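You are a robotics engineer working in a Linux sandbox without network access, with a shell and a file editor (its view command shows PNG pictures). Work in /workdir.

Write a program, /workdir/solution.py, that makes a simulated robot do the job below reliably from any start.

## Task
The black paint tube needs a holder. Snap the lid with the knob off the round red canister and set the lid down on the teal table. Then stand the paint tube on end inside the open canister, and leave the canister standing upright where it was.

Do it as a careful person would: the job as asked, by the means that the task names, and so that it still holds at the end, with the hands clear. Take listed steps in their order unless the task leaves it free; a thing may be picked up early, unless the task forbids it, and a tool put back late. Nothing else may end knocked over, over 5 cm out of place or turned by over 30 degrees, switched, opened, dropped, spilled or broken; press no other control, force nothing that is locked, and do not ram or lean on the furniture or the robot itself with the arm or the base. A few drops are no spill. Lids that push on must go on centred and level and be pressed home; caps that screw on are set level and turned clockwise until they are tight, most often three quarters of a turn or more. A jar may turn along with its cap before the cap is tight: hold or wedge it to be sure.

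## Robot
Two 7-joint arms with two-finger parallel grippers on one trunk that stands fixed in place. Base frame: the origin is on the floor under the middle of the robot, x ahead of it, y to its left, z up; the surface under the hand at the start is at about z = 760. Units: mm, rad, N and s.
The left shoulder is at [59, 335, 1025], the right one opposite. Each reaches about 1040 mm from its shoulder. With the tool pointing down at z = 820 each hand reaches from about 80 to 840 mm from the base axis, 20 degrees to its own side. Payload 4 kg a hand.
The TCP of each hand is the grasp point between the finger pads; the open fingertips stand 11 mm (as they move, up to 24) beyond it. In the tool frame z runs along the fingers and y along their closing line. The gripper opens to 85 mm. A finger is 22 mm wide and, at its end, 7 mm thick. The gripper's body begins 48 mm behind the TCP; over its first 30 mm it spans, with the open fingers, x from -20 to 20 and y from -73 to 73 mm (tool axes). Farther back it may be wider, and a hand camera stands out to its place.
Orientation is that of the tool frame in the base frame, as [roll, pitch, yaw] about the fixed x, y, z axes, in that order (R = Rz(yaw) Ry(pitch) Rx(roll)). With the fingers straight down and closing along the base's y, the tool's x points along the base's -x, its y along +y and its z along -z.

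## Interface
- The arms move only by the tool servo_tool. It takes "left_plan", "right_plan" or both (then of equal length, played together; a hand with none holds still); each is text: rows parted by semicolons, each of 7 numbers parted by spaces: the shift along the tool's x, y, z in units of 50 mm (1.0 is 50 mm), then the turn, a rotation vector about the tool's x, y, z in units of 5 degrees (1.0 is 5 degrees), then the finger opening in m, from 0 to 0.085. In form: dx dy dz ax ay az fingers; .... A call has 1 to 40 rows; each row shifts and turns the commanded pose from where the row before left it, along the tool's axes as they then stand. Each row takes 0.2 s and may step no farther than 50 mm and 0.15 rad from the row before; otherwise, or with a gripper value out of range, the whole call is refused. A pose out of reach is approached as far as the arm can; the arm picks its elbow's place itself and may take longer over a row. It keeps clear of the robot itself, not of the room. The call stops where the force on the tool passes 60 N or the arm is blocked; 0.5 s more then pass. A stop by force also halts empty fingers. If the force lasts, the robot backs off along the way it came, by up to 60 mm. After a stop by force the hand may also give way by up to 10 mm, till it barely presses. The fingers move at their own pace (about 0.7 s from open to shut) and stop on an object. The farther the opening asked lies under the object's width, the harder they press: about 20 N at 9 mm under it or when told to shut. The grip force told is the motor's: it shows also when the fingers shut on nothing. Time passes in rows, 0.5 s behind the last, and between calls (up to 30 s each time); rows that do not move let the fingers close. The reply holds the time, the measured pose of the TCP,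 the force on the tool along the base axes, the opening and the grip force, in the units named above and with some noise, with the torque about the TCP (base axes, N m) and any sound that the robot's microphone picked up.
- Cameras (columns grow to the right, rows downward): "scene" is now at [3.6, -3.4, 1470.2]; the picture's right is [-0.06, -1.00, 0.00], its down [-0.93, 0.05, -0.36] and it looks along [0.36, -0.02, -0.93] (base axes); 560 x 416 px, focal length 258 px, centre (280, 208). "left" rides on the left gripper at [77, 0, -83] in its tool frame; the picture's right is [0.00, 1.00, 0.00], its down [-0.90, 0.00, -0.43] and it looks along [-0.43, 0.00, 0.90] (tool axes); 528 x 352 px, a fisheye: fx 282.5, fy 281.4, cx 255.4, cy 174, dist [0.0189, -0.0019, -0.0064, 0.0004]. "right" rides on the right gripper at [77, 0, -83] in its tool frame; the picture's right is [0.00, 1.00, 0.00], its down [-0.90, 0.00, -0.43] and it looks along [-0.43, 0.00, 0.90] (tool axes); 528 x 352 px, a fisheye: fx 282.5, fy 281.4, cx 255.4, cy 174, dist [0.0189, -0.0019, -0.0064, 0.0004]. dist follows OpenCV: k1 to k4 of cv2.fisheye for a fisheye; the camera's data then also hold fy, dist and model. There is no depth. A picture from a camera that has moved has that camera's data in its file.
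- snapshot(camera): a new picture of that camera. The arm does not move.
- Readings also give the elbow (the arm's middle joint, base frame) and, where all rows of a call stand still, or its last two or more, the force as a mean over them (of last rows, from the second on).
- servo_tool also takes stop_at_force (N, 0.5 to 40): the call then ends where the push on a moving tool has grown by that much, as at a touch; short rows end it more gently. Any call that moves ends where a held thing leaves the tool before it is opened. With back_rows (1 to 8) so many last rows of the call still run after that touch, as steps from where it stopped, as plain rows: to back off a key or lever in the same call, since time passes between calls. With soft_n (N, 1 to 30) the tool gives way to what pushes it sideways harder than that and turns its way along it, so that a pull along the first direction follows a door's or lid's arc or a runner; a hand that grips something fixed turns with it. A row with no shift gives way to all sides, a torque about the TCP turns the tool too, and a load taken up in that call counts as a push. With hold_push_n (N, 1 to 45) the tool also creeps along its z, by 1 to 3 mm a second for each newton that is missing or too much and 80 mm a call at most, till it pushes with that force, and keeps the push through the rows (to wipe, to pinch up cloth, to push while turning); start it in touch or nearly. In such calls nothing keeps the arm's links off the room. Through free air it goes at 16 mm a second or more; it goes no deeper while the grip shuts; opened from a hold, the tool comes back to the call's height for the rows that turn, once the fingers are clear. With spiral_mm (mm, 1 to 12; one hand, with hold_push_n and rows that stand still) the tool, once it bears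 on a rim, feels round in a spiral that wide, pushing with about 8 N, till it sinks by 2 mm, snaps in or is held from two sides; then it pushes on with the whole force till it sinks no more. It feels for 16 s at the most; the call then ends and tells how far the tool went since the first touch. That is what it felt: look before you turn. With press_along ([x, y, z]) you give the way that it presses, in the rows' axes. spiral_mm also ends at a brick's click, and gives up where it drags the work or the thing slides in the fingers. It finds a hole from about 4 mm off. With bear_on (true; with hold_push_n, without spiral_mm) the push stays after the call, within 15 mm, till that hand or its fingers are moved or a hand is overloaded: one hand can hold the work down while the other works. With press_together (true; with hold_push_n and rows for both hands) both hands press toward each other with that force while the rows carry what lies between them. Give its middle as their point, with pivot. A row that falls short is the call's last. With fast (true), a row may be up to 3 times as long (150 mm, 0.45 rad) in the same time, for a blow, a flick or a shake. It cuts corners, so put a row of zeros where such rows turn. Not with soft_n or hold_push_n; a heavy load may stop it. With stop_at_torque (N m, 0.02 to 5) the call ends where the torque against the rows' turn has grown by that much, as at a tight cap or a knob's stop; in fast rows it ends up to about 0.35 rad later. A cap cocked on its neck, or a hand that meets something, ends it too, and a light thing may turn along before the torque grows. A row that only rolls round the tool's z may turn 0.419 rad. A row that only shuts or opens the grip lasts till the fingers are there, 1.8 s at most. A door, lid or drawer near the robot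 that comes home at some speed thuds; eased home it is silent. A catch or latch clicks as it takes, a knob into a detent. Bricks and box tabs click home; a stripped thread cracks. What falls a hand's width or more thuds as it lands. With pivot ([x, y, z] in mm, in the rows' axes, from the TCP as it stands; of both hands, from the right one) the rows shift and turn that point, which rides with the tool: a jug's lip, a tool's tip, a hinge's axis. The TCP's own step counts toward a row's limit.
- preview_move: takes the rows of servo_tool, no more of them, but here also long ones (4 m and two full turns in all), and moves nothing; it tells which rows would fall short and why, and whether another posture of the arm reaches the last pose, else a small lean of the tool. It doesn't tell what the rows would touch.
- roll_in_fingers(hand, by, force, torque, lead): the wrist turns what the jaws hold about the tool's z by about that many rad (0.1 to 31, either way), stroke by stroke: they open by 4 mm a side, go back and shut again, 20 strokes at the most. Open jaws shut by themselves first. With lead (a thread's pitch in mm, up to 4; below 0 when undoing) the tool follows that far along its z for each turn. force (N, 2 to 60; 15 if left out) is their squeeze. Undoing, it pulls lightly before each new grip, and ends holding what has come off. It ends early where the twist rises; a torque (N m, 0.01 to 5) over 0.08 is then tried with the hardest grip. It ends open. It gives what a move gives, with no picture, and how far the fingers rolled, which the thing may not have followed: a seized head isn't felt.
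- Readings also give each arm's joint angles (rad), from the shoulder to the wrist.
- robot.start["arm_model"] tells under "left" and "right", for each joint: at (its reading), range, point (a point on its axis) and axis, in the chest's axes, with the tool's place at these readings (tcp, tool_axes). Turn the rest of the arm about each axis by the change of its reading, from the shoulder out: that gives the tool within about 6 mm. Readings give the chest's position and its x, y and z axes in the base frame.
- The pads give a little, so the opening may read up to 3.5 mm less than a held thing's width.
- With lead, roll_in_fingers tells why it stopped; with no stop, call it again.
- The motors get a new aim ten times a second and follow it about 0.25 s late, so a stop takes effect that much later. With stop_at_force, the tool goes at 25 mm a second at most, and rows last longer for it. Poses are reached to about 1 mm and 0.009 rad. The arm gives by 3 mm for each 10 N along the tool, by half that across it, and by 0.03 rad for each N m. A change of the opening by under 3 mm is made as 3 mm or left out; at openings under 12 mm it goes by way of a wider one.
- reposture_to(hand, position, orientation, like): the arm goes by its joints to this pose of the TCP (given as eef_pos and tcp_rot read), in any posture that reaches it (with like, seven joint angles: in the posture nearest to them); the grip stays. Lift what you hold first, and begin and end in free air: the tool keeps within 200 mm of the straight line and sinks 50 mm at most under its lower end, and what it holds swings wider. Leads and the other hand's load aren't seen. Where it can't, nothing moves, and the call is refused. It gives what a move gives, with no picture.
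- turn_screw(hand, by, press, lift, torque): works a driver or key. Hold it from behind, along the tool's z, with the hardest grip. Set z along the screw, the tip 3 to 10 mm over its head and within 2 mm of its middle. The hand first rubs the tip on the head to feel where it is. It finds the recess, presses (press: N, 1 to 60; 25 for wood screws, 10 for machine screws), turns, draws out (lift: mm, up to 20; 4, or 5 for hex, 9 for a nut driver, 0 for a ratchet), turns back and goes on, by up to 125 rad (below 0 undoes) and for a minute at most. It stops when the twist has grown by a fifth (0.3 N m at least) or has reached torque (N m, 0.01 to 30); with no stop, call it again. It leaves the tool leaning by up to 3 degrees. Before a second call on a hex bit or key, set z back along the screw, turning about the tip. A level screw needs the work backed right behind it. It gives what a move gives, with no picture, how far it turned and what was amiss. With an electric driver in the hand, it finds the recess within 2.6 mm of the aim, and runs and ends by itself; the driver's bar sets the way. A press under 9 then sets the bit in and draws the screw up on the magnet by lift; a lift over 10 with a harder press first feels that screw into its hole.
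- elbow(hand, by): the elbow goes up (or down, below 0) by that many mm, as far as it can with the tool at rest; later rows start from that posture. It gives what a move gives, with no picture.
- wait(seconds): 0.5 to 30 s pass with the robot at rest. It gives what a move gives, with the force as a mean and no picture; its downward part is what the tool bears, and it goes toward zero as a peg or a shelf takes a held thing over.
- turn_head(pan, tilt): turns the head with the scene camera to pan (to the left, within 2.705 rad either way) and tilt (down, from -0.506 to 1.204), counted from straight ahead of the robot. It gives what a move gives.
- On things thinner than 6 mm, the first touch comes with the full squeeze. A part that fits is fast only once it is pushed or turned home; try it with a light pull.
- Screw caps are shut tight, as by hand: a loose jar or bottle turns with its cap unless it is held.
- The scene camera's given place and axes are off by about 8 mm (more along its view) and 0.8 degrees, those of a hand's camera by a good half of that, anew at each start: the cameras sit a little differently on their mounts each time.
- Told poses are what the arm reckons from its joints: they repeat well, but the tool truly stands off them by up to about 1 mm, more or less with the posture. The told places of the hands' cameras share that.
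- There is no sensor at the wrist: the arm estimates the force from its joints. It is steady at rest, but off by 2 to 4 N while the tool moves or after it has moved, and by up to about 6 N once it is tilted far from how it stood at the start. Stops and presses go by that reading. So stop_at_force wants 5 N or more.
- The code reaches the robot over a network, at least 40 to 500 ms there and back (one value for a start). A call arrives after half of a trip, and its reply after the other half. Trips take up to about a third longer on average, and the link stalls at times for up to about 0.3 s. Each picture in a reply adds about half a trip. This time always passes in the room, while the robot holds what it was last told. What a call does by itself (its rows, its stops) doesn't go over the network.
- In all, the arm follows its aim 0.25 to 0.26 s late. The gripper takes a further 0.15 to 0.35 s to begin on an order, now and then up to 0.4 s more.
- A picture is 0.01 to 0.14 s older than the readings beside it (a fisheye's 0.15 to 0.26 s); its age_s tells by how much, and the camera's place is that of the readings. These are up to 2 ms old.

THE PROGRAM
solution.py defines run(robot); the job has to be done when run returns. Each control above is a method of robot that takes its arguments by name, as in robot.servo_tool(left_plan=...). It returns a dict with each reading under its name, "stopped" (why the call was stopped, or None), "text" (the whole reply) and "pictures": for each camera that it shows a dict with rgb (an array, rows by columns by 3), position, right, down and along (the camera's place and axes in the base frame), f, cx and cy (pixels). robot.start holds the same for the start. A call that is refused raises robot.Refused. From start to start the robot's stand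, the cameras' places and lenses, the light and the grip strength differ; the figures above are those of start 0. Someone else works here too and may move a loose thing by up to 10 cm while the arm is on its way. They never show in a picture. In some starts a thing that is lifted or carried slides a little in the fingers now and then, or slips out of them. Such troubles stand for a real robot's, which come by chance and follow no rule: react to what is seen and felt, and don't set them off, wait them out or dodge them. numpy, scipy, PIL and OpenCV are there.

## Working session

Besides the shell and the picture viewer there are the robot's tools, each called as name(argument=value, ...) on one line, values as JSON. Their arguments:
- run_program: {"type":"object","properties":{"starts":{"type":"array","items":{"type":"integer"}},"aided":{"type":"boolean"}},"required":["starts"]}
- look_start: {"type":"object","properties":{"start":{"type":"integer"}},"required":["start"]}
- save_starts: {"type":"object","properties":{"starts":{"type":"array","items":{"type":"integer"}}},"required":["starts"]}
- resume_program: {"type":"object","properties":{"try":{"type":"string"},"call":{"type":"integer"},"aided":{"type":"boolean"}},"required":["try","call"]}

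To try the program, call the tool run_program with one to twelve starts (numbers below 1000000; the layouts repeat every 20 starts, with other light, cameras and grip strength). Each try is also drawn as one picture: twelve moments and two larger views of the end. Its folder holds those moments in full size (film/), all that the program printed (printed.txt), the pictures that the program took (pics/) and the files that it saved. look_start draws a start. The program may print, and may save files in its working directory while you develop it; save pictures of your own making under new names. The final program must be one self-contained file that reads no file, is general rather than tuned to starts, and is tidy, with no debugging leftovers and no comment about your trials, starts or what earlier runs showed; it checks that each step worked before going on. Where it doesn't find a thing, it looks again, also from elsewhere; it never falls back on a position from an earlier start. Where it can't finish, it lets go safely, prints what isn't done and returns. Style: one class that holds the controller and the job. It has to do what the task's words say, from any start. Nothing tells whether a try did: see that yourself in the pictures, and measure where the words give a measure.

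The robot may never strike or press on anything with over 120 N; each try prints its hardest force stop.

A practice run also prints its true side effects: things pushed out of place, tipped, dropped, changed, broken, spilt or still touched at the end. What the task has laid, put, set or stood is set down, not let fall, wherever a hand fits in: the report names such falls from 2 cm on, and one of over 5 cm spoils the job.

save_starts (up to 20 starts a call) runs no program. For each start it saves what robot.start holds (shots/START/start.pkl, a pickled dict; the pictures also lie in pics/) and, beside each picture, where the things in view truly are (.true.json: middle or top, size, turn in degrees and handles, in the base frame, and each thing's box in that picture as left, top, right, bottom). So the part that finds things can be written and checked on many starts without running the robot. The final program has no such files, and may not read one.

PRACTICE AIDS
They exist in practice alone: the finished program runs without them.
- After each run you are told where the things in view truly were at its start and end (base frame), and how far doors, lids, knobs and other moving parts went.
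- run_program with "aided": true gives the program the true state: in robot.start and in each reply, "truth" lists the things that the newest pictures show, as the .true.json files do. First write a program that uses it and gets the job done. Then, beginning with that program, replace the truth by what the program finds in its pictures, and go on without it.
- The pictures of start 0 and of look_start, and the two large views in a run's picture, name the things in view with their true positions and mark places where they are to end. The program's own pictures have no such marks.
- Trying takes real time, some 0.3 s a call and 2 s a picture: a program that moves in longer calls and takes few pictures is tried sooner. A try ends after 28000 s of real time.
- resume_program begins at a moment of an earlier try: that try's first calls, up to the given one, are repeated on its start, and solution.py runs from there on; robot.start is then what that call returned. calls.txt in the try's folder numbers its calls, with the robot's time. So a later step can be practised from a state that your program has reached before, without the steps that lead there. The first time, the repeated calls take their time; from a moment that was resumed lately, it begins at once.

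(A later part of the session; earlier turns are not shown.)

```bash
cd /workdir && cat dev/job.py && cat dev/log.py dev/mk.sh dev/sumr.py
```

```text
"""Take the lid off the red canister, set it on the table and stand the paint tube in the canister.

The left arm does the work and sees through its hand camera. A thing is found by fitting the
outline of its model to the picture. Poses are 4 x 4 matrices in the base frame, lengths are in mm.
A step that goes wrong raises RuntimeError; the hand then lets go safely and the step starts anew.
"""
import cv2
import numpy as np
from scipy.optimize import least_squares
from scipy.spatial.transform import Rotation


class Job:
    TABLE = 760.0
    UP = np.array([0.0, 0.0, 1.0])
    ATTEMPTS = 5

    # Models, as rings of (place on the axis, offset along x, radius along x, radius along y).
    CANISTER = [(0, 0, 43, 43), (80, 0, 43, 43)]
    LID = [(0, 0, 45.5, 45.5), (11, 0, 45.5, 45.5), (14, 0, 43.5, 43.5), (26, 0, 8, 8)]
    TUBE = [(-69.3, -14.5, 1, 18), (-10, -6, 9.5, 17.3), (42, 0, 14.8, 15.2), (68, 1, 13, 13)]
    FLOOR = 4.0          # the canister's floor, over its foot
    SEAT = 66.0          # the edge of the lid when it is on, over the canister's foot
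    KNOB = 39.0          # the knob, over the lid's edge
    KNOB_GRIP = 52.0     # the TCP when it holds the knob, over the lid's edge
    CAP = np.array([0.0, 0.0, 69.5])       # points of the tube: z runs to the cap, x is its top
    BLOB = np.array([10.5, 0.0, 42.0])     # the dried green paint behind the cap
    WAIST = np.array([1.0, 0.0, -27.5])    # where the fingers hold it, clear of the canister's rim
    TUBE_GRIP_DIP = np.radians(65)         # between the fingers and the tube

    OPEN = 85.0
    FAR_LOOK = 320.0     # the TCP's height when it looks for a thing
    CLOSE_LOOK = 115.0   # and over the lid when it measures it
    LOOKOUTS = [(350, 100), (350, -120), (520, 0), (520, 220), (330, 320)]
    LOOKOUT_RANGE = (300, -160), (560, 350)
    POSTURE = [-0.25, 0.4, -1.05, 1.5, 0.35, 1.45, 2.3]
    RIGHT_HAND_PARKED = (370.0, -460.0, 1200.0)
    MAP_PITCH = 4.0

    def __init__(self, robot):
        self.robot = robot
        self.state = robot.start
        self.opening = {"left": self.OPEN, "right": self.OPEN}
        self.canister_model = self.solid(self.CANISTER)
        self.lid_model = self.solid(self.LID)
        self.closed_model = np.vstack([self.canister_model, self.lid_model + self.SEAT * self.UP])
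        self.tube_model = self.solid(self.TUBE)
        self.map = np.dstack(np.meshgrid(np.arange(100, 850, self.MAP_PITCH),
                                         np.arange(-520, 600, self.MAP_PITCH), indexing="ij"))
        self.camera_shift = np.zeros(3)
        self.canister = None     # the middle of the canister's foot
        self.picked_at = None    # the hand's pose when it took what it now holds
        self.held_width = 0.0
        self.hold = None         # the held tube's pose in the tool frame

    # ------------------------------------------------------------------ the job

    def run(self):
        steps = [("getting the arms ready", self.get_ready),
                 ("taking the lid off and setting it on the table", self.remove_lid),
                 ("standing the paint tube in the canister", self.stand_tube)]
        for number, (_, step) in enumerate(steps):
            if not self.persist(step):
                print("Not done: " + "; ".join(name for name, _ in steps[number:]) + ".")
                return
        print("Done: the lid lies on the table and the paint tube stands in the canister.")

    def persist(self, step):
        for _ in range(self.ATTEMPTS):
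            try:
                step()
                return True
            except (RuntimeError, self.robot.Refused) as trouble:
                print(f"Setback: {trouble}")
                self.let_go()
        return False

    def let_go(self):
        """Put what the hand holds back where it was taken, and lift the hand clear."""
        try:
            if self.picked_at is not None:
                self.rise(210)
                self.travel(self.shifted(self.picked_at, 150 * self.UP))
                self.move(self.shifted(self.picked_at, 40 * self.UP))
        except (RuntimeError, self.robot.Refused) as trouble:
            print(f"Setback while putting back: {trouble}")
        try:
            if self.picked_at is not None:
                self.move(self.at_height(self.hand(), 20), step=6, touch=6)
                self.release()
            self.rise(210)
        except (RuntimeError, self.robot.Refused) as trouble:
            print(f"Setback while letting go: {trouble}")

    def get_ready(self):
        right = self.hand("right")
        for place in ([*right[:2, 3], self.RIGHT_HAND_PARKED[2]], self.RIGHT_HAND_PARKED):
            self.play(self.rows(self.pose(place, right[:3, :3]), side="right"), side="right")
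        self.camera_shift += self.search("outline of the fingers", self.see_fingertips)

    def remove_lid(self):
        lid = self.search("lid", self.see_lid, self.canister)
        if self.canister is None or self.is_seated(lid):
            self.canister = lid
        spot = self.search("free spot", lambda view: self.see_free_spot(view, lid), self.canister)
        self.take_lid(lid)
        self.set_lid_down(spot)
        self.travel(self.over(spot, self.CLOSE_LOOK))
        lid = self.see_lid(self.look())
        if lid is None or lid[2] > self.TABLE:
            raise RuntimeError("the lid is not seen lying on the table")
        self.canister = self.search("open canister", self.see_canister, self.canister)

    def set_lid_down(self, spot):
        """Lift the lid over the canister's rim, carry it clear, and lower it until it touches."""
        clear = self.KNOB_GRIP + self.CANISTER[-1][0] + 18
        start = self.hand()[:2, 3]
        way = np.linalg.norm(spot - start)
        self.move(self.at_height(self.hand(), clear), step=8)
        self.move(self.over(start + (spot - start) * 105 / max(way, 105), clear), step=25)
        touched = (self.move(self.over(spot, self.KNOB_GRIP + 25), step=10, touch=8)
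                   or self.move(self.over(spot, self.KNOB_GRIP - 12), step=3, touch=6))
        if not touched or self.height(self.hand()) > self.KNOB_GRIP + 22:
            raise RuntimeError("the lid did not come down on the table")
        self.release()

    def is_seated(self, lid):
        return lid[2] > self.TABLE + self.SEAT / 2

    def take_lid(self, lid):
        """Come down over the knob, looking again at each stage, and grip it."""
        for _ in range(self.ATTEMPTS):
            self.travel(self.over(lid, lid[2] - self.TABLE + self.CLOSE_LOOK))
            seen = self.see_lid(self.look())
            if seen is None:
                lid = self.search("lid", self.see_lid, lid)
                continue
            lid, settled = seen, np.linalg.norm(seen - lid) < 15
            if not settled:
                continue
            if self.is_seated(lid):
                self.canister = lid
            grip = self.over(lid, lid[2] - self.TABLE + self.KNOB_GRIP)
            self.opening["left"] = 50.0
            self.move(self.shifted(grip, 35 * self.UP))
            if not self.move(grip, step=5, touch=8):
                knob = self.see_knob(self.look(), lid)
                if knob is not None and np.linalg.norm(knob[:2] - grip[:2, 3]) < 6:
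                    self.grasp("lid", 18.5, 25)
                    return
        raise RuntimeError("the knob could not be got between the fingers")

    def stand_tube(self):
        self.take_tube(self.search("paint tube", self.see_lying_tube))
        self.move(self.shifted(self.hand(), 30 * self.UP), step=10)
        for _ in range(self.ATTEMPTS):
            self.put_tube_in()
            self.move(self.hand() @ self.pose([0, 0, -80]))
            tube = self.see_standing_tube(self.look(), self.set_down_at)
            if tube is None:
                raise RuntimeError("the paint tube is not seen standing in the canister")
            break
        self.move(self.shifted(self.hand(), 70 * self.UP))

    def take_tube(self, tube):
        """Come down on the lying tube, looking again at each stage, and grip it near its tail."""
        for _ in range(self.ATTEMPTS):
            self.travel(self.shifted(self.tube_grip(tube), 90 * self.UP))
            seen = self.see_lying_tube(self.look(), tube)
            if seen is None:
                tube = self.search("paint tube", self.see_lying_tube, tube[:3, 3])
                continue
            tube, settled = seen, self.apart(seen, tube) < 15
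            if not settled:
                continue
            grip = self.tube_grip(tube)
            self.opening["left"] = 60.0
            self.move(self.shifted(grip, 45 * self.UP))
            if not self.move(grip, step=5, touch=8):
                seen = self.see_lying_tube(self.look(), tube)
                if seen is not None and self.apart(seen, tube) < 7:
                    self.grasp("paint tube", 28, 42)
                    self.hold = np.linalg.inv(self.hand()) @ tube
                    return
        raise RuntimeError("the paint tube could not be got between the fingers")

    def put_tube_in(self):
        """Lower the held tube, plumb and cap first, until it stands on the canister's floor."""
        over_rim = self.CANISTER[-1][0] + 25
        for _ in range(self.ATTEMPTS):
            self.travel(self.upright(self.canister - [0, 70, 0], over_rim + 5))
            self.measure_hold()
            self.move(self.upright(self.canister, over_rim), step=25)
            if not self.canister_is_below(self.measure_hold()):
                self.canister = self.search("open canister", self.see_canister)
                continue
            self.move(self.upright(self.canister, over_rim))
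            if self.move(self.upright(self.canister, self.FLOOR + 15), step=5, touch=8):
                continue
            if not self.canister_is_below(self.measure_hold()):
                continue
            self.move(self.upright(self.canister, self.FLOOR + 10))
            if self.move(self.upright(self.canister, self.FLOOR - 12), step=2, touch=5):
                self.measure_hold()
                self.set_down_at = self.hand() @ self.hold
                self.release()
                return
        raise RuntimeError("the paint tube could not be brought down in the canister")

    def tube_grip(self, tube):
        """The hand's pose for holding the tube: slanted, so that the hand is clear of the table
        when the tube lies and clear of the canister when it stands."""
        sin, cos = np.sin(self.TUBE_GRIP_DIP), np.cos(self.TUBE_GRIP_DIP)
        axes = self.axes([-sin, 0, cos], [-cos, 0, -sin])
        return tube @ self.pose(self.WAIST - 12.5 * axes[:, 2], axes)

    def upright(self, place, height):
        """The hand's pose that has the held tube plumb, with its cap that high over the place."""
        axes = self.axes(-self.UP + [0, 0.015, 0], [0, 1, 0])
        cap = np.array([place[0], place[1], self.TABLE + height])
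        return self.pose(cap - axes @ self.CAP, axes) @ np.linalg.inv(self.hold)

    def search(self, name, see, near=None):
        """Look down from over the place where the thing was last, then from elsewhere."""
        for place in ([] if near is None else [near]) + self.LOOKOUTS:
            place = np.clip(place[:2], *self.LOOKOUT_RANGE)
            self.reposture(self.over(place, self.FAR_LOOK), self.POSTURE)
            found = see(self.look())
            if found is not None:
                return found
        raise RuntimeError(f"the {name} was not found")

    # ------------------------------------------------------------------ moving

    def hand(self, side="left"):
        turn = Rotation.from_euler("xyz", self.state[f"{side}_tcp_rot"])
        return self.pose(self.state[f"{side}_eef_pos"], turn.as_matrix())

    def rows(self, goal, step=40.0, side="left"):
        start = self.hand(side)
        shift = goal[:3, 3] - start[:3, 3]
        turn = Rotation.from_matrix(start[:3, :3].T @ goal[:3, :3]).as_rotvec()
        count = 1 + int(max(np.linalg.norm(shift) / step, np.linalg.norm(turn) / 0.1))
        rows = []
        for i in range(count):
            axes = start[:3, :3] @ Rotation.from_rotvec(turn * i / count).as_matrix()
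            row = [*(shift @ axes / count / 50), *(np.degrees(turn) / count / 5),
                   self.opening[side] / 1000]
            rows.append(" ".join(f"{value:.5f}" for value in row))
        return rows

    def play(self, rows, side="left", **options):
        """Run the rows; tell why they were stopped, if they were."""
        for first in range(0, len(rows), 40):
            plan = {f"{side}_plan": "; ".join(rows[first:first + 40])}
            self.state = self.robot.servo_tool(**plan, **options)
            if self.state["stopped"]:
                return self.state["stopped"]
        return None

    def move(self, goal, step=40.0, touch=None):
        """Go straight to the goal. With touch (N), stop at a contact and tell if there was one."""
        stopped = self.play(self.rows(goal, step), **({"stop_at_force": touch} if touch else {}))
        self.check_load(stopped)
        if stopped and not touch:
            raise RuntimeError(f"the arm was stopped: {stopped}")
        if not stopped and np.linalg.norm(self.hand()[:3, 3] - goal[:3, 3]) > 12:
            raise RuntimeError("the arm fell short of a pose")
        return bool(stopped)

    def rise(self, height):
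        if self.height(self.hand()) < height - 5:
            self.move(self.at_height(self.hand(), height))

    def travel(self, goal):
        """Go to the goal over the things on the table, opening an empty hand once it is clear."""
        height, step = (190, 40) if self.picked_at is None else (140, 25)
        self.rise(max(height, min(self.height(goal), 200)) if self.is_upright() else height)
        if self.picked_at is None:
            self.opening["left"] = self.OPEN
        if self.height(goal) < height:
            self.move(self.at_height(goal, height), step)
        self.move(goal, step)

    def is_upright(self):
        return self.hold is not None and (self.hand() @ self.hold)[2, 2] < -0.5

    def reposture(self, goal, like=None):
        self.rise(self.FAR_LOOK - 60)
        if self.picked_at is None and self.opening["left"] < self.OPEN:
            self.set_fingers(self.OPEN)
        angles = Rotation.from_matrix(goal[:3, :3]).as_euler("xyz")
        self.state = self.robot.reposture_to(hand="left", position=goal[:3, 3].tolist(),
                                             orientation=angles.tolist(),
                                             **({"like": like} if like else {}))
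        self.check_load(self.state["stopped"])
        if self.state["stopped"]:
            raise RuntimeError(f"the arm was stopped: {self.state['stopped']}")

    def set_fingers(self, opening):
        self.opening["left"] = opening
        self.play([f"0 0 0 0 0 0 {opening / 1000:.5f}"] * 3)
< truncated lines 304-438 >
...nd.shape)
        under = np.linalg.norm(self.map - self.map[best], axis=-1) < 70
        return self.map[best] if (clutter[under] > 0.9).mean() < 0.03 else None

    def see_lying_tube(self, view, last=None):
        def lying(x):
            return self.pose([x[0], x[1], self.TABLE + 15],
                             self.axes([np.cos(x[2]), np.sin(x[2]), 0], self.UP))

        guesses = [(x, y, heading + flip) for x, y, heading in self.candidates(view, "dark", 10, 52, 17)
                   for flip in (0, np.pi)]
        if last is not None:
            guesses.append((*last[:2, 3], np.arctan2(last[1, 2], last[0, 2])))
        best, best_trust = None, 0.62
        for guess in guesses:
            x, trust = self.fit(view, "dark", guess, (12, 6, 3, 3),
                                lambda x: [self.apply(lying(x), self.tube_model)])
            spine = self.apply(lying(x), self.box((0,), (-8, 0, 8), np.arange(-55, 30, 5)))
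            reddish = self.sample(view["red"], self.project(view, spine[None])) > 0.15
            if trust > best_trust and reddish.mean() < 0.25:
                best, best_trust = lying(x), trust
        return best

    def measure_hold(self):
        """Look how the tube sits in the fingers, by its outline and its paint blob."""
        view = self.look()
        held = view["hand"] @ self.hold

        def slid(x):
            turn = Rotation.from_rotvec(np.radians(x[3:])).as_matrix()
            return held @ self.pose(self.WAIST + x[:3] - turn @ self.WAIST, turn)

        blob = self.see_blob(view, held)
        seen = view
        if blob is not None:
            seen = dict(view, clear=view["clear"].copy())
            cv2.circle(seen["clear"], blob.astype(int).tolist(), 32, 0, -1)

        def further(x):
            off = 0 if blob is None else self.project(view, self.apply(slid(x), self.BLOB))[1] - blob[1]
            return np.r_[0.3 * x, [off] * 20]

        x, trust = self.fit(seen, "dark", np.zeros(6), (24, 12, 6, 3, 3),
                            lambda x: [self.apply(slid(x), self.tube_model)], further, in_view=0.4)
        if trust > 0.5:
            self.hold = np.linalg.inv(view["hand"]) @ slid(x)
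        return view

    def see_blob(self, view, tube):
        """The pixel in the middle of the green paint on the tube."""
        u, v = self.project(view, self.apply(tube, self.BLOB)).astype(int)
        window = np.s_[max(v - 30, 0):v + 16, max(u - 28, 0):u + 29]
        green = cv2.GaussianBlur(np.minimum(view["yellow"], -1.5 * view["red"]), (0, 0), 1)[window]
        if green.size == 0 or green.max() < 0.07:
            return None
        _, labels, stats, middles = cv2.connectedComponentsWithStats(
            (green > 0.7 * green.max()).astype(np.uint8))
        label = labels.flat[green.argmax()]
        if not 15 < stats[label, cv2.CC_STAT_AREA] < 500:
            return None
        return middles[label] + [window[1].start, window[0].start]

    def see_standing_tube(self, view, tube):
        cap = self.apply(tube, self.CAP)

        def standing(x):
            axes = Rotation.from_rotvec(np.radians(x[2:])).as_matrix() @ tube[:3, :3]
            return self.pose(cap + [x[0], x[1], 0] - axes @ self.CAP, axes)

        best, best_trust = None, 0.5
        for lean in self.box((0, -12, 12), (0, -12, 12), (0,)):
            x, trust = self.fit(view, "dark", [0, 0, *lean], (24, 12, 6, 3, 3),
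                                lambda x: [self.apply(standing(x), self.tube_model)],
                                lambda x: np.tile(x * [0.5, 0.5, 0, 0, 0.01], 20))
            if trust > best_trust:
                best, best_trust = standing(x), trust
        return best

    # ------------------------------------------------------------------ working with pictures

    def from_above(self, view, image, height):
        """The image laid out on the map, as if all that it shows were that high over the table."""
        points = np.dstack([self.map, np.full(self.map.shape[:2], self.TABLE + height)])
        return self.sample(image, self.project(view, points))

    def candidates(self, view, feature, height, half_length, radius):
        """(x, y, heading) of the few places where a disc or round-ended bar stands out most."""
        clear = self.from_above(view, view["clear"], height)
        values = self.from_above(view, view[feature], height) * clear
        span = np.arange(-25, 26) * self.MAP_PITCH
        dx, dy = np.meshgrid(span, span, indexing="ij")
        headings = np.arange(0, np.pi, np.pi / 18 if half_length else np.pi)
        scores = []
        for heading in headings:
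            along = np.abs(dx * np.cos(heading) + dy * np.sin(heading))
            across = dy * np.cos(heading) - dx * np.sin(heading)
            outside = np.hypot(np.maximum(along - half_length, 0), across) - radius
            ring, means = (outside > 8) & (outside < 26), []
            for zone in (outside < -3, ring & (across > 0), ring & (across < 0)):
                kernel = (zone / zone.sum()).astype(np.float32)
                seen = cv2.filter2D(clear, -1, kernel)
                means.append(cv2.filter2D(values, -1, kernel) / np.where(seen > 0.5, seen, np.nan))
            scores.append(np.nan_to_num(means[0] - np.maximum(means[1], means[2])))
        score, heading = np.max(scores, 0), headings[np.argmax(scores, 0)]
        found = []
        while len(found) < 5 and score.max() > 0.1:
            best = np.unravel_index(score.argmax(), score.shape)
            found.append((*self.map[best], heading[best]))
            score[np.linalg.norm(self.map - self.map[best], axis=-1) < 50] = 0
        return found

    def fit(self, view, feature, guess, reaches, parts, further=lambda x: [], in_view=0.8):
        """Adjust x until the outlines of the convex parts(x) lie where the feature falls off.

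        Each round looks for edges within its reach (pixels) across the outline; further(x) gives
        more residuals. Returns x and the share of the visible outline that lies on an edge, where
        at least the share in_view of the outline counts as visible.
        """
        x = np.array(guess, float)
        for reach in reaches:
            blends, pixels, normals = zip(*(self.outline(view, part) for part in parts(x)))
            pixels, normals = np.vstack(pixels), np.vstack(normals)
            steps = np.arange(-reach - 1.5, reach + 1.6, 0.5)
            lines = pixels[:, None] + steps[:, None] * normals[:, None]
            values, clear = self.sample(view[feature], lines), self.sample(view["clear"], lines) > 0.99
            fall = (values[:, :-6] - values[:, 6:]) * (clear[:, :-6] & clear[:, 6:])
            near = np.abs(np.arange(fall.shape[1]) - fall.argmax(1)[:, None]) <= 4
            weights = np.maximum(fall - 0.6 * fall.max(1)[:, None], 0) * near + 1e-12
            edges = pixels + (weights @ steps[3:-3] / weights.sum(1))[:, None] * normals
            visible = clear[:, len(steps) // 2]
            used = visible & (fall.max(1) > {"red": 0.06, "dark": 0.2}[feature])
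            if used.mean() < 0.15:
                return x, 0.0

            def residuals(x):
                points = np.vstack([blend @ part for blend, part in zip(blends, parts(x))])
                across = ((self.project(view, points) - edges) * normals).sum(1)
                return np.r_[across[used], further(x)]

            result = least_squares(residuals, x, loss="cauchy", f_scale=max(1.0, reach / 3),
                                   x_scale="jac", max_nfev=12)
            x = result.x
        on_edge = (np.abs(result.fun[:used.sum()]) < 1.5).sum() / len(used)
        return x, on_edge / max(visible.mean(), in_view)

    def outline(self, view, part, count=120):
        """Points round the outline of a convex part: as blends of its points, as pixels, and the
        outward normals there."""
        rays = part - view["position"]
        rays = rays @ self.axes(rays.mean(0), view["axes"][:, 0])
        flat = (rays[:, :2] / np.maximum(rays[:, 2:], 1)).astype(np.float32)
        corners = cv2.convexHull(flat, returnPoints=False)[:, 0]
        corners = np.append(corners, corners[0])
        run = np.append(0, np.cumsum(np.linalg.norm(np.diff(flat[corners], axis=0), axis=1)))
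        at = np.interp((np.arange(count) + 0.5) * run[-1] / count, run, np.arange(len(corners)))
        first, second = corners[at.astype(int)], corners[at.astype(int) + 1]
        blends = np.zeros((count, len(part)))
        blends[np.arange(count), first] = 1 - at % 1
        blends[np.arange(count), second] = at % 1
        pixels = self.project(view, blends @ part)
        ahead = self.project(view, blends @ part + 0.01 * (part[second] - part[first])) - pixels
        ahead /= np.linalg.norm(ahead, axis=1, keepdims=True) + 1e-12
        return blends, pixels, ahead[:, ::-1] * [1, -1]

    def masked(self, view, parts):
        clear = view["clear"].copy()
        for part in parts:
            cv2.fillConvexPoly(clear, np.round(self.outline(view, part)[1]).astype(np.int32), 0)
        return dict(view, clear=clear)

    @staticmethod
    def project(view, points):
        x, y, z = np.moveaxis((points - view["position"]) @ view["axes"], -1, 0)
        radius = np.hypot(x, y) + 1e-9
        angle = np.minimum(np.arctan2(radius, z), 1.6)
        scale = angle * np.polyval([*view["dist"][::-1], 1.0], angle ** 2) / radius
        return np.stack([view["cx"] + view["f"] * x * scale, view["cy"] + view["fy"] * y * scale], -1)

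    @staticmethod
    def sample(image, pixels):
        return cv2.remap(image, pixels.astype(np.float32), None, cv2.INTER_LINEAR)

    # ------------------------------------------------------------------ geometry

    def over(self, place, height):
        """The pose with the fingers straight down, that high over the place on the table."""
        return self.pose([place[0], place[1], self.TABLE + height], self.axes(-self.UP, [-1, 0, 0]))

    def height(self, pose):
        return pose[2, 3] - self.TABLE

    def at_height(self, pose, height):
        return self.shifted(pose, (height - self.height(pose)) * self.UP)

    def shifted(self, pose, shift):
        return self.pose(shift) @ pose

    def apart(self, tube, other):
        """How far the ends of two poses of the tube lie from each other, at the most."""
        ends = np.array([self.CAP, -self.CAP])
        return np.linalg.norm(self.apply(tube, ends) - self.apply(other, ends), axis=1).max()

    @staticmethod
    def pose(position, axes=np.eye(3)):
        pose = np.eye(4)
        pose[:3, :3], pose[:3, 3] = axes, position
        return pose

    @staticmethod
    def apply(pose, points):
        return points @ pose[:3, :3].T + pose[:3, 3]

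    @staticmethod
    def axes(z, x):
        """The rotation with this z axis whose x axis is nearest to this x."""
        z = np.asarray(z, float) / np.linalg.norm(z)
        y = np.cross(z, x)
        y /= np.linalg.norm(y)
        return np.column_stack([np.cross(y, z), y, z])

    @staticmethod
    def box(xs, ys, zs):
        return np.array([[x, y, z] for x in xs for y in ys for z in zs], float)

    @staticmethod
    def solid(rings):
        angles = np.linspace(0, 2 * np.pi, 36, endpoint=False)
        return np.array([[offset + x_radius * np.cos(angle), y_radius * np.sin(angle), z]
                         for z, offset, x_radius, y_radius in rings for angle in angles])


def run(robot):
    Job(robot).run()


class Logged(Job):
    def __init__(s, robot):
        super().__init__(robot)
        s.f=open('log.txt','w'); s.known={}; s.n=0
        np.set_printoptions(precision=1,suppress=True,linewidth=200)
        s.note(robot.start)
    def log(s,*a): print(*a,file=s.f,flush=True)
    def note(s,r):
        for t in r.get('truth',[]):
            if t['name'] in('canister','lid','paint tube'):
                v=np.array(t['centre']+[t['tilt'],t['yaw']]); o=s.known.get(t['name'])
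                if o is None or np.abs(o-v).max()>0.5:
                    s.log('      TRUE',t['name'],v); s.known[t['name']]=v
    def rep(s,what):
        ex=[l[:110] for l in s.state['text'].split('\n') if not l.startswith(('left_','right_','chest','head','clock','left joints','right joints'))]
        s.log(f"t={s.state['clock']:.1f}",what,s.hand()[:3,3],s.hand()[:3,2].round(2).tolist(),'gap',s.state['left_finger_gap'],'q',np.array(s.state['left_joint angles']),ex or '')
        s.note(s.state)
    def play(s,*a,**k):
        r=super().play(*a,**k); s.rep('play'); return r
    def reposture(s,*a,**k):
        try: return super().reposture(*a,**k)
        finally: s.rep('repo')
    def look(s):
        real=s.robot.snapshot
        class P:
            def snapshot(_,**k):
                r=real(**k); s.note(r); return r
        rb=s.robot; s.robot=P()
        try: v=super().look()
        finally: s.robot=rb
        s.n+=1; s.log('   look',s.n,'cal',s.camera_shift); return v
    def measure_hold(s):
        h=s.hold; v=super().measure_hold(); P=v['hand']@s.hold
        s.log('   hold',P[:3,3],'lean',np.degrees(-P[:3,2]),'FAILED' if h is s.hold else ''); return v
    def canister_is_below(s,view):
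        r=super().canister_is_below(view)
        view = s.masked(view, [s.apply(view["hand"] @ s.hold, 1.1 * s.tube_model)])
        disc = s.solid([(40, 0, radius, radius) for radius in range(6, 40, 4)])
        pixels = s.project(view, (s.canister + disc)[None])
        red = s.sample(view["red"], pixels)[s.sample(view["clear"], pixels) > 0.99]
        s.log('   below',r,len(red),len(red) and np.percentile(red,[3,10,50]).round(3).tolist()); return r
    def let_go(s):
        s.log('LETGO'); super().let_go()
def _wrap(n):
    def f(s,*a,**k):
        r=getattr(Job,n)(s,*a,**k)
        s.log('  ',n,r if r is None or r.ndim==1 else (r[:3,3],np.degrees(r[:3,2]),round(float(np.degrees(np.arctan2(r[1,2],r[0,2]))),1))); return r
    setattr(Logged,n,f)
for _n in('see_fingertips','see_lid','see_canister','see_free_spot','see_lying_tube','see_standing_tube'): _wrap(_n)
def run(robot):
    Logged(robot).run()
#!/bin/sh
cd /workdir; cat dev/job.py dev/log.py $* > solution.py; python3 -c "import ast;ast.parse(open('solution.py').read())"
import sys,glob,re
for d in sorted(glob.glob(f'/workdir/runs/{sys.argv[1]}_start*'),key=lambda d:int(d.split('start')[1])):
    L=open(d+'/log.txt').read().split('\n')
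    last=lambda k:([l for l in L if k in l] or [''])[-1].strip()
    sq=lambda t:re.sub(r'\s+',' ',t).replace('array','').replace('[ ','[')
    print(d.split('start')[1],sq(last('TRUE paint tube')[15:]),sq(last('TRUE lid')[8:]),sq(last('TRUE canister')[13:]),'|',sq(last('hold').split('lean')[-1]),sq(last('see_standing').split('),')[1] if '),' in last('see_standing') else 'None'),[sq(l)[7:] for l in L if 'below' in l][-2:] if len(sys.argv)>2 else '','looks',sum(' look ' in l for l in L),'fail',sum('FAILED' in l for l in L),'none',sum(l.endswith('None') for l in L),'letgo',sum('LETGO' in l for l in L))
```

```bash
cd /workdir && sed -n 296,445p dev/job.py; wc dev/job.py
```

```text
        self.check_load(self.state["stopped"])
        if self.state["stopped"]:
            raise RuntimeError(f"the arm was stopped: {self.state['stopped']}")

    def set_fingers(self, opening):
        self.opening["left"] = opening
        self.play([f"0 0 0 0 0 0 {opening / 1000:.5f}"] * 3)

    def grasp(self, name, narrowest, widest):
        self.set_fingers(0.0)
        width = self.state["left_finger_gap"]
        if not narrowest < width < widest:
            self.set_fingers(max(60.0, min(width + 15, self.OPEN)))
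            raise RuntimeError(f"the fingers did not close on the {name}")
        self.picked_at, self.held_width = self.hand(), width

    def release(self):
        self.picked_at = self.hold = None
        self.set_fingers(self.held_width + 24)

    def check_load(self, stopped):
        if self.picked_at is None:
            return
        if stopped:
            self.state = self.robot.wait(seconds=0.5)
        if self.state["left_finger_gap"] < self.held_width / 3:
            self.picked_at = self.hold = None
            raise RuntimeError("what the hand held has slipped out")

    # ------------------------------------------------------------------ finding things

    def look(self):
        """A picture from the left hand, with the camera's place corrected and the hand masked."""
        view = dict(self.robot.snapshot(camera="left")["pictures"]["left"])
        view["hand"] = self.hand()
        view["position"] = view["position"] + view["hand"][:3, :3] @ self.camera_shift
        view["axes"] = np.column_stack([view["right"], view["down"], view["along"]])
        red, green, blue = cv2.split(cv2.GaussianBlur(view["rgb"].astype(np.float32), (0, 0), 0.7))
        view["red"] = np.clip((red - green) / (red + green + 30), -0.15, 0.2)
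        view["yellow"] = (green - blue) / (green + blue + 30)
        view["dark"] = -np.log(np.maximum(red, green) + 30)
        view["whole"] = view["clear"] = np.pad(np.ones_like(red[2:-2, 2:-2]), 2)
        gripper = self.gripper(self.state["left_finger_gap"])
        return self.masked(view, [self.apply(view["hand"], part) for part in gripper])

    def see_fingertips(self, view):
        """How far the camera sits from where it is reckoned, by the outline of the open fingers."""
        half = self.OPEN / 2
        pads = [self.box((-9.6, 9.6), (s * half, s * (half + 7.6)), (-26, 11)) for s in (-1, 1)]
        links = [np.vstack([self.box((-8, 16), (s * 46, s * 60), (2,)),
                            self.box((-8, 20), (s * 46, s * 80), (-30,))]) for s in (-1, 1)]
        links.append(self.box((-25, 15), (-60, 60), (-20, -35)))
        view = dict(view, clear=view["whole"])
        for shift in sorted(self.box((0, -8, 8), (0, -5, 5), (0, -9, 9)), key=np.linalg.norm):
            for reach in (16, 12, 6, 3, 3):
                tips = self.masked(view, [self.apply(view["hand"], link - shift) for link in links])
                shift, trust = self.fit(tips, "dark", shift, (reach,),
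                                        lambda x: self.apply(view["hand"], pads - x), in_view=0.2)
            if trust > 0.88 and np.linalg.norm(shift) < 25:
                return shift
        return None

    def gripper(self, gap):
        """Convex parts that cover the fingers and their links, in the tool frame."""
        half, tip = gap / 2, 11 + 12.5 * np.sqrt(max(0.0, 1 - (gap / self.OPEN) ** 2))
        parts = []
        for s in (-1, 1):
            pad = self.box((-12, 12), (s * (half - 1.5), s * (half + 9)), (tip + 2, tip - 38))
            parts.append(np.vstack([pad, self.box((-12, 14), (s * (half + 16),), (tip - 10,)),
                                    self.box((-12, 20), (s * (half + 25),), (-35,))]))
            parts.append(self.box((-12, 20), (s * (half + 5), s * 80), (tip - 32, -48)))
        return parts

    def see_lid(self, view):
        """The point under the knob at the height of the lid's edge, on or off the canister."""
        best, best_trust = None, 0.65
        for model, edge in ((self.closed_model, self.SEAT), (self.lid_model, 0.0)):
            for x, y, _ in self.candidates(view, "red", edge + 10, 0, 43):
                place, _ = self.fit(view, "red", (x, y), (12, 6),
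                                    lambda x: [model + [*x, self.TABLE]])
                foot, trust = self.fit(view, "red", (*place, self.TABLE), (6, 3, 3),
                                       lambda x: [model + x], lambda x: 0.1 * (x[2] - self.TABLE))
                distance = view["position"][2] - self.TABLE - edge
                if abs(foot[2] - self.TABLE) < (distance / 80) ** 2:
                    foot = np.append(place, self.TABLE)
                if trust > best_trust and self.TABLE <= foot[2] < self.TABLE + 25:
                    knob = self.see_knob(view, foot + edge * self.UP)
                    if knob is not None:
                        best, best_trust = knob - self.KNOB * self.UP, trust
        return best

    def see_knob(self, view, lid):
        """The middle of the wooden knob near the middle of this lid."""
        offsets = np.dstack(np.meshgrid(np.arange(-24.0, 25), np.arange(-24.0, 25), [self.KNOB]))
        pixels = self.project(view, lid + offsets)
        yellow, red = self.sample(view["yellow"], pixels), self.sample(view["red"], pixels)
        wood = (yellow > np.median(yellow) + 0.06) & (red > 0.02)
        count, labels, stats, _ = cv2.connectedComponentsWithStats(wood.astype(np.uint8))
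        if count < 2:
            return None
        label = 1 + stats[1:, cv2.CC_STAT_AREA].argmax()
        _, _, width, length, area = stats[label]
        if area < 150 or max(width, length) > 34:
            return None
        return lid + offsets[labels == label].mean(0)

    def see_canister(self, view):
        """The middle of the foot of the open, upright canister."""
        guesses = [(x, y) for x, y, _ in self.candidates(view, "red", self.SEAT, 0, 43)]
        if self.canister is not None:
            guesses.append(self.canister[:2])
        if self.hold is not None:
            view = self.masked(view, [self.apply(view["hand"] @ self.hold, 1.1 * self.tube_model)])
        best, best_trust = None, 0.6
        for guess in guesses:
            place, trust = self.fit(view, "red", guess, (12, 6, 3, 3),
                                    lambda x: [self.canister_model + [*x, self.TABLE]])
            foot = np.append(place, self.TABLE)
            lidless = all(self.see_knob(view, foot + edge * self.UP) is None for edge in (0, self.SEAT))
            if trust > best_trust and lidless:
                best, best_trust = foot, trust
        return best

    def canister_is_below(self, view):
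        """Whether, past the held tube, the canister's inside is seen where it should be."""
        view = self.masked(view, [self.apply(view["hand"] @ self.hold, 1.1 * self.tube_model)])
        disc = self.solid([(40, 0, radius, radius) for radius in range(6, 40, 4)])
        pixels = self.project(view, (self.canister + disc)[None])
        red = self.sample(view["red"], pixels)[self.sample(view["clear"], pixels) > 0.99]
        return len(red) > 10 and (red > -0.045).mean() > 0.9

    def see_free_spot(self, view, lid):
        """The place near the canister with the most bare, smooth teal table around it."""
        light = np.log(cv2.GaussianBlur(view["rgb"][..., 0].astype(np.float32), (0, 0), 1) + 30)
        grain = np.abs(light - cv2.GaussianBlur(light, (0, 0), 2.5))
        bare = (view["red"] < -0.015) * view["clear"] * np.maximum(1 - grain / 0.05, 0)
        clutter = 1 - self.from_above(view, bare, 0)
        if not self.is_seated(lid):
            clutter[np.linalg.norm(self.map - lid[:2], axis=-1) < 62] = 0.3
        around = cv2.GaussianBlur(clutter, (0, 0), 50 / self.MAP_PITCH)
        distance = np.linalg.norm(self.map - self.canister[:2], axis=-1)
        best = np.unravel_index(np.argmin(around + 0.0005 * distance), around.shape)
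        under = np.linalg.norm(self.map - self.map[best], axis=-1) < 70
        return self.map[best] if (clutter[under] > 0.9).mean() < 0.03 else None

    def see_lying_tube(self, view, last=None):
        def lying(x):
            return self.pose([x[0], x[1], self.TABLE + 15],
                             self.axes([np.cos(x[2]), np.sin(x[2]), 0], self.UP))

  669  3759 34109 dev/job.py
```

```bash
cd /workdir && sh dev/mk.sh && ls runs | tail -8
```

```text
012_start13
013_start13
013_start14
013_start15
013_start16
013_start17
013_start18
013_start19
```

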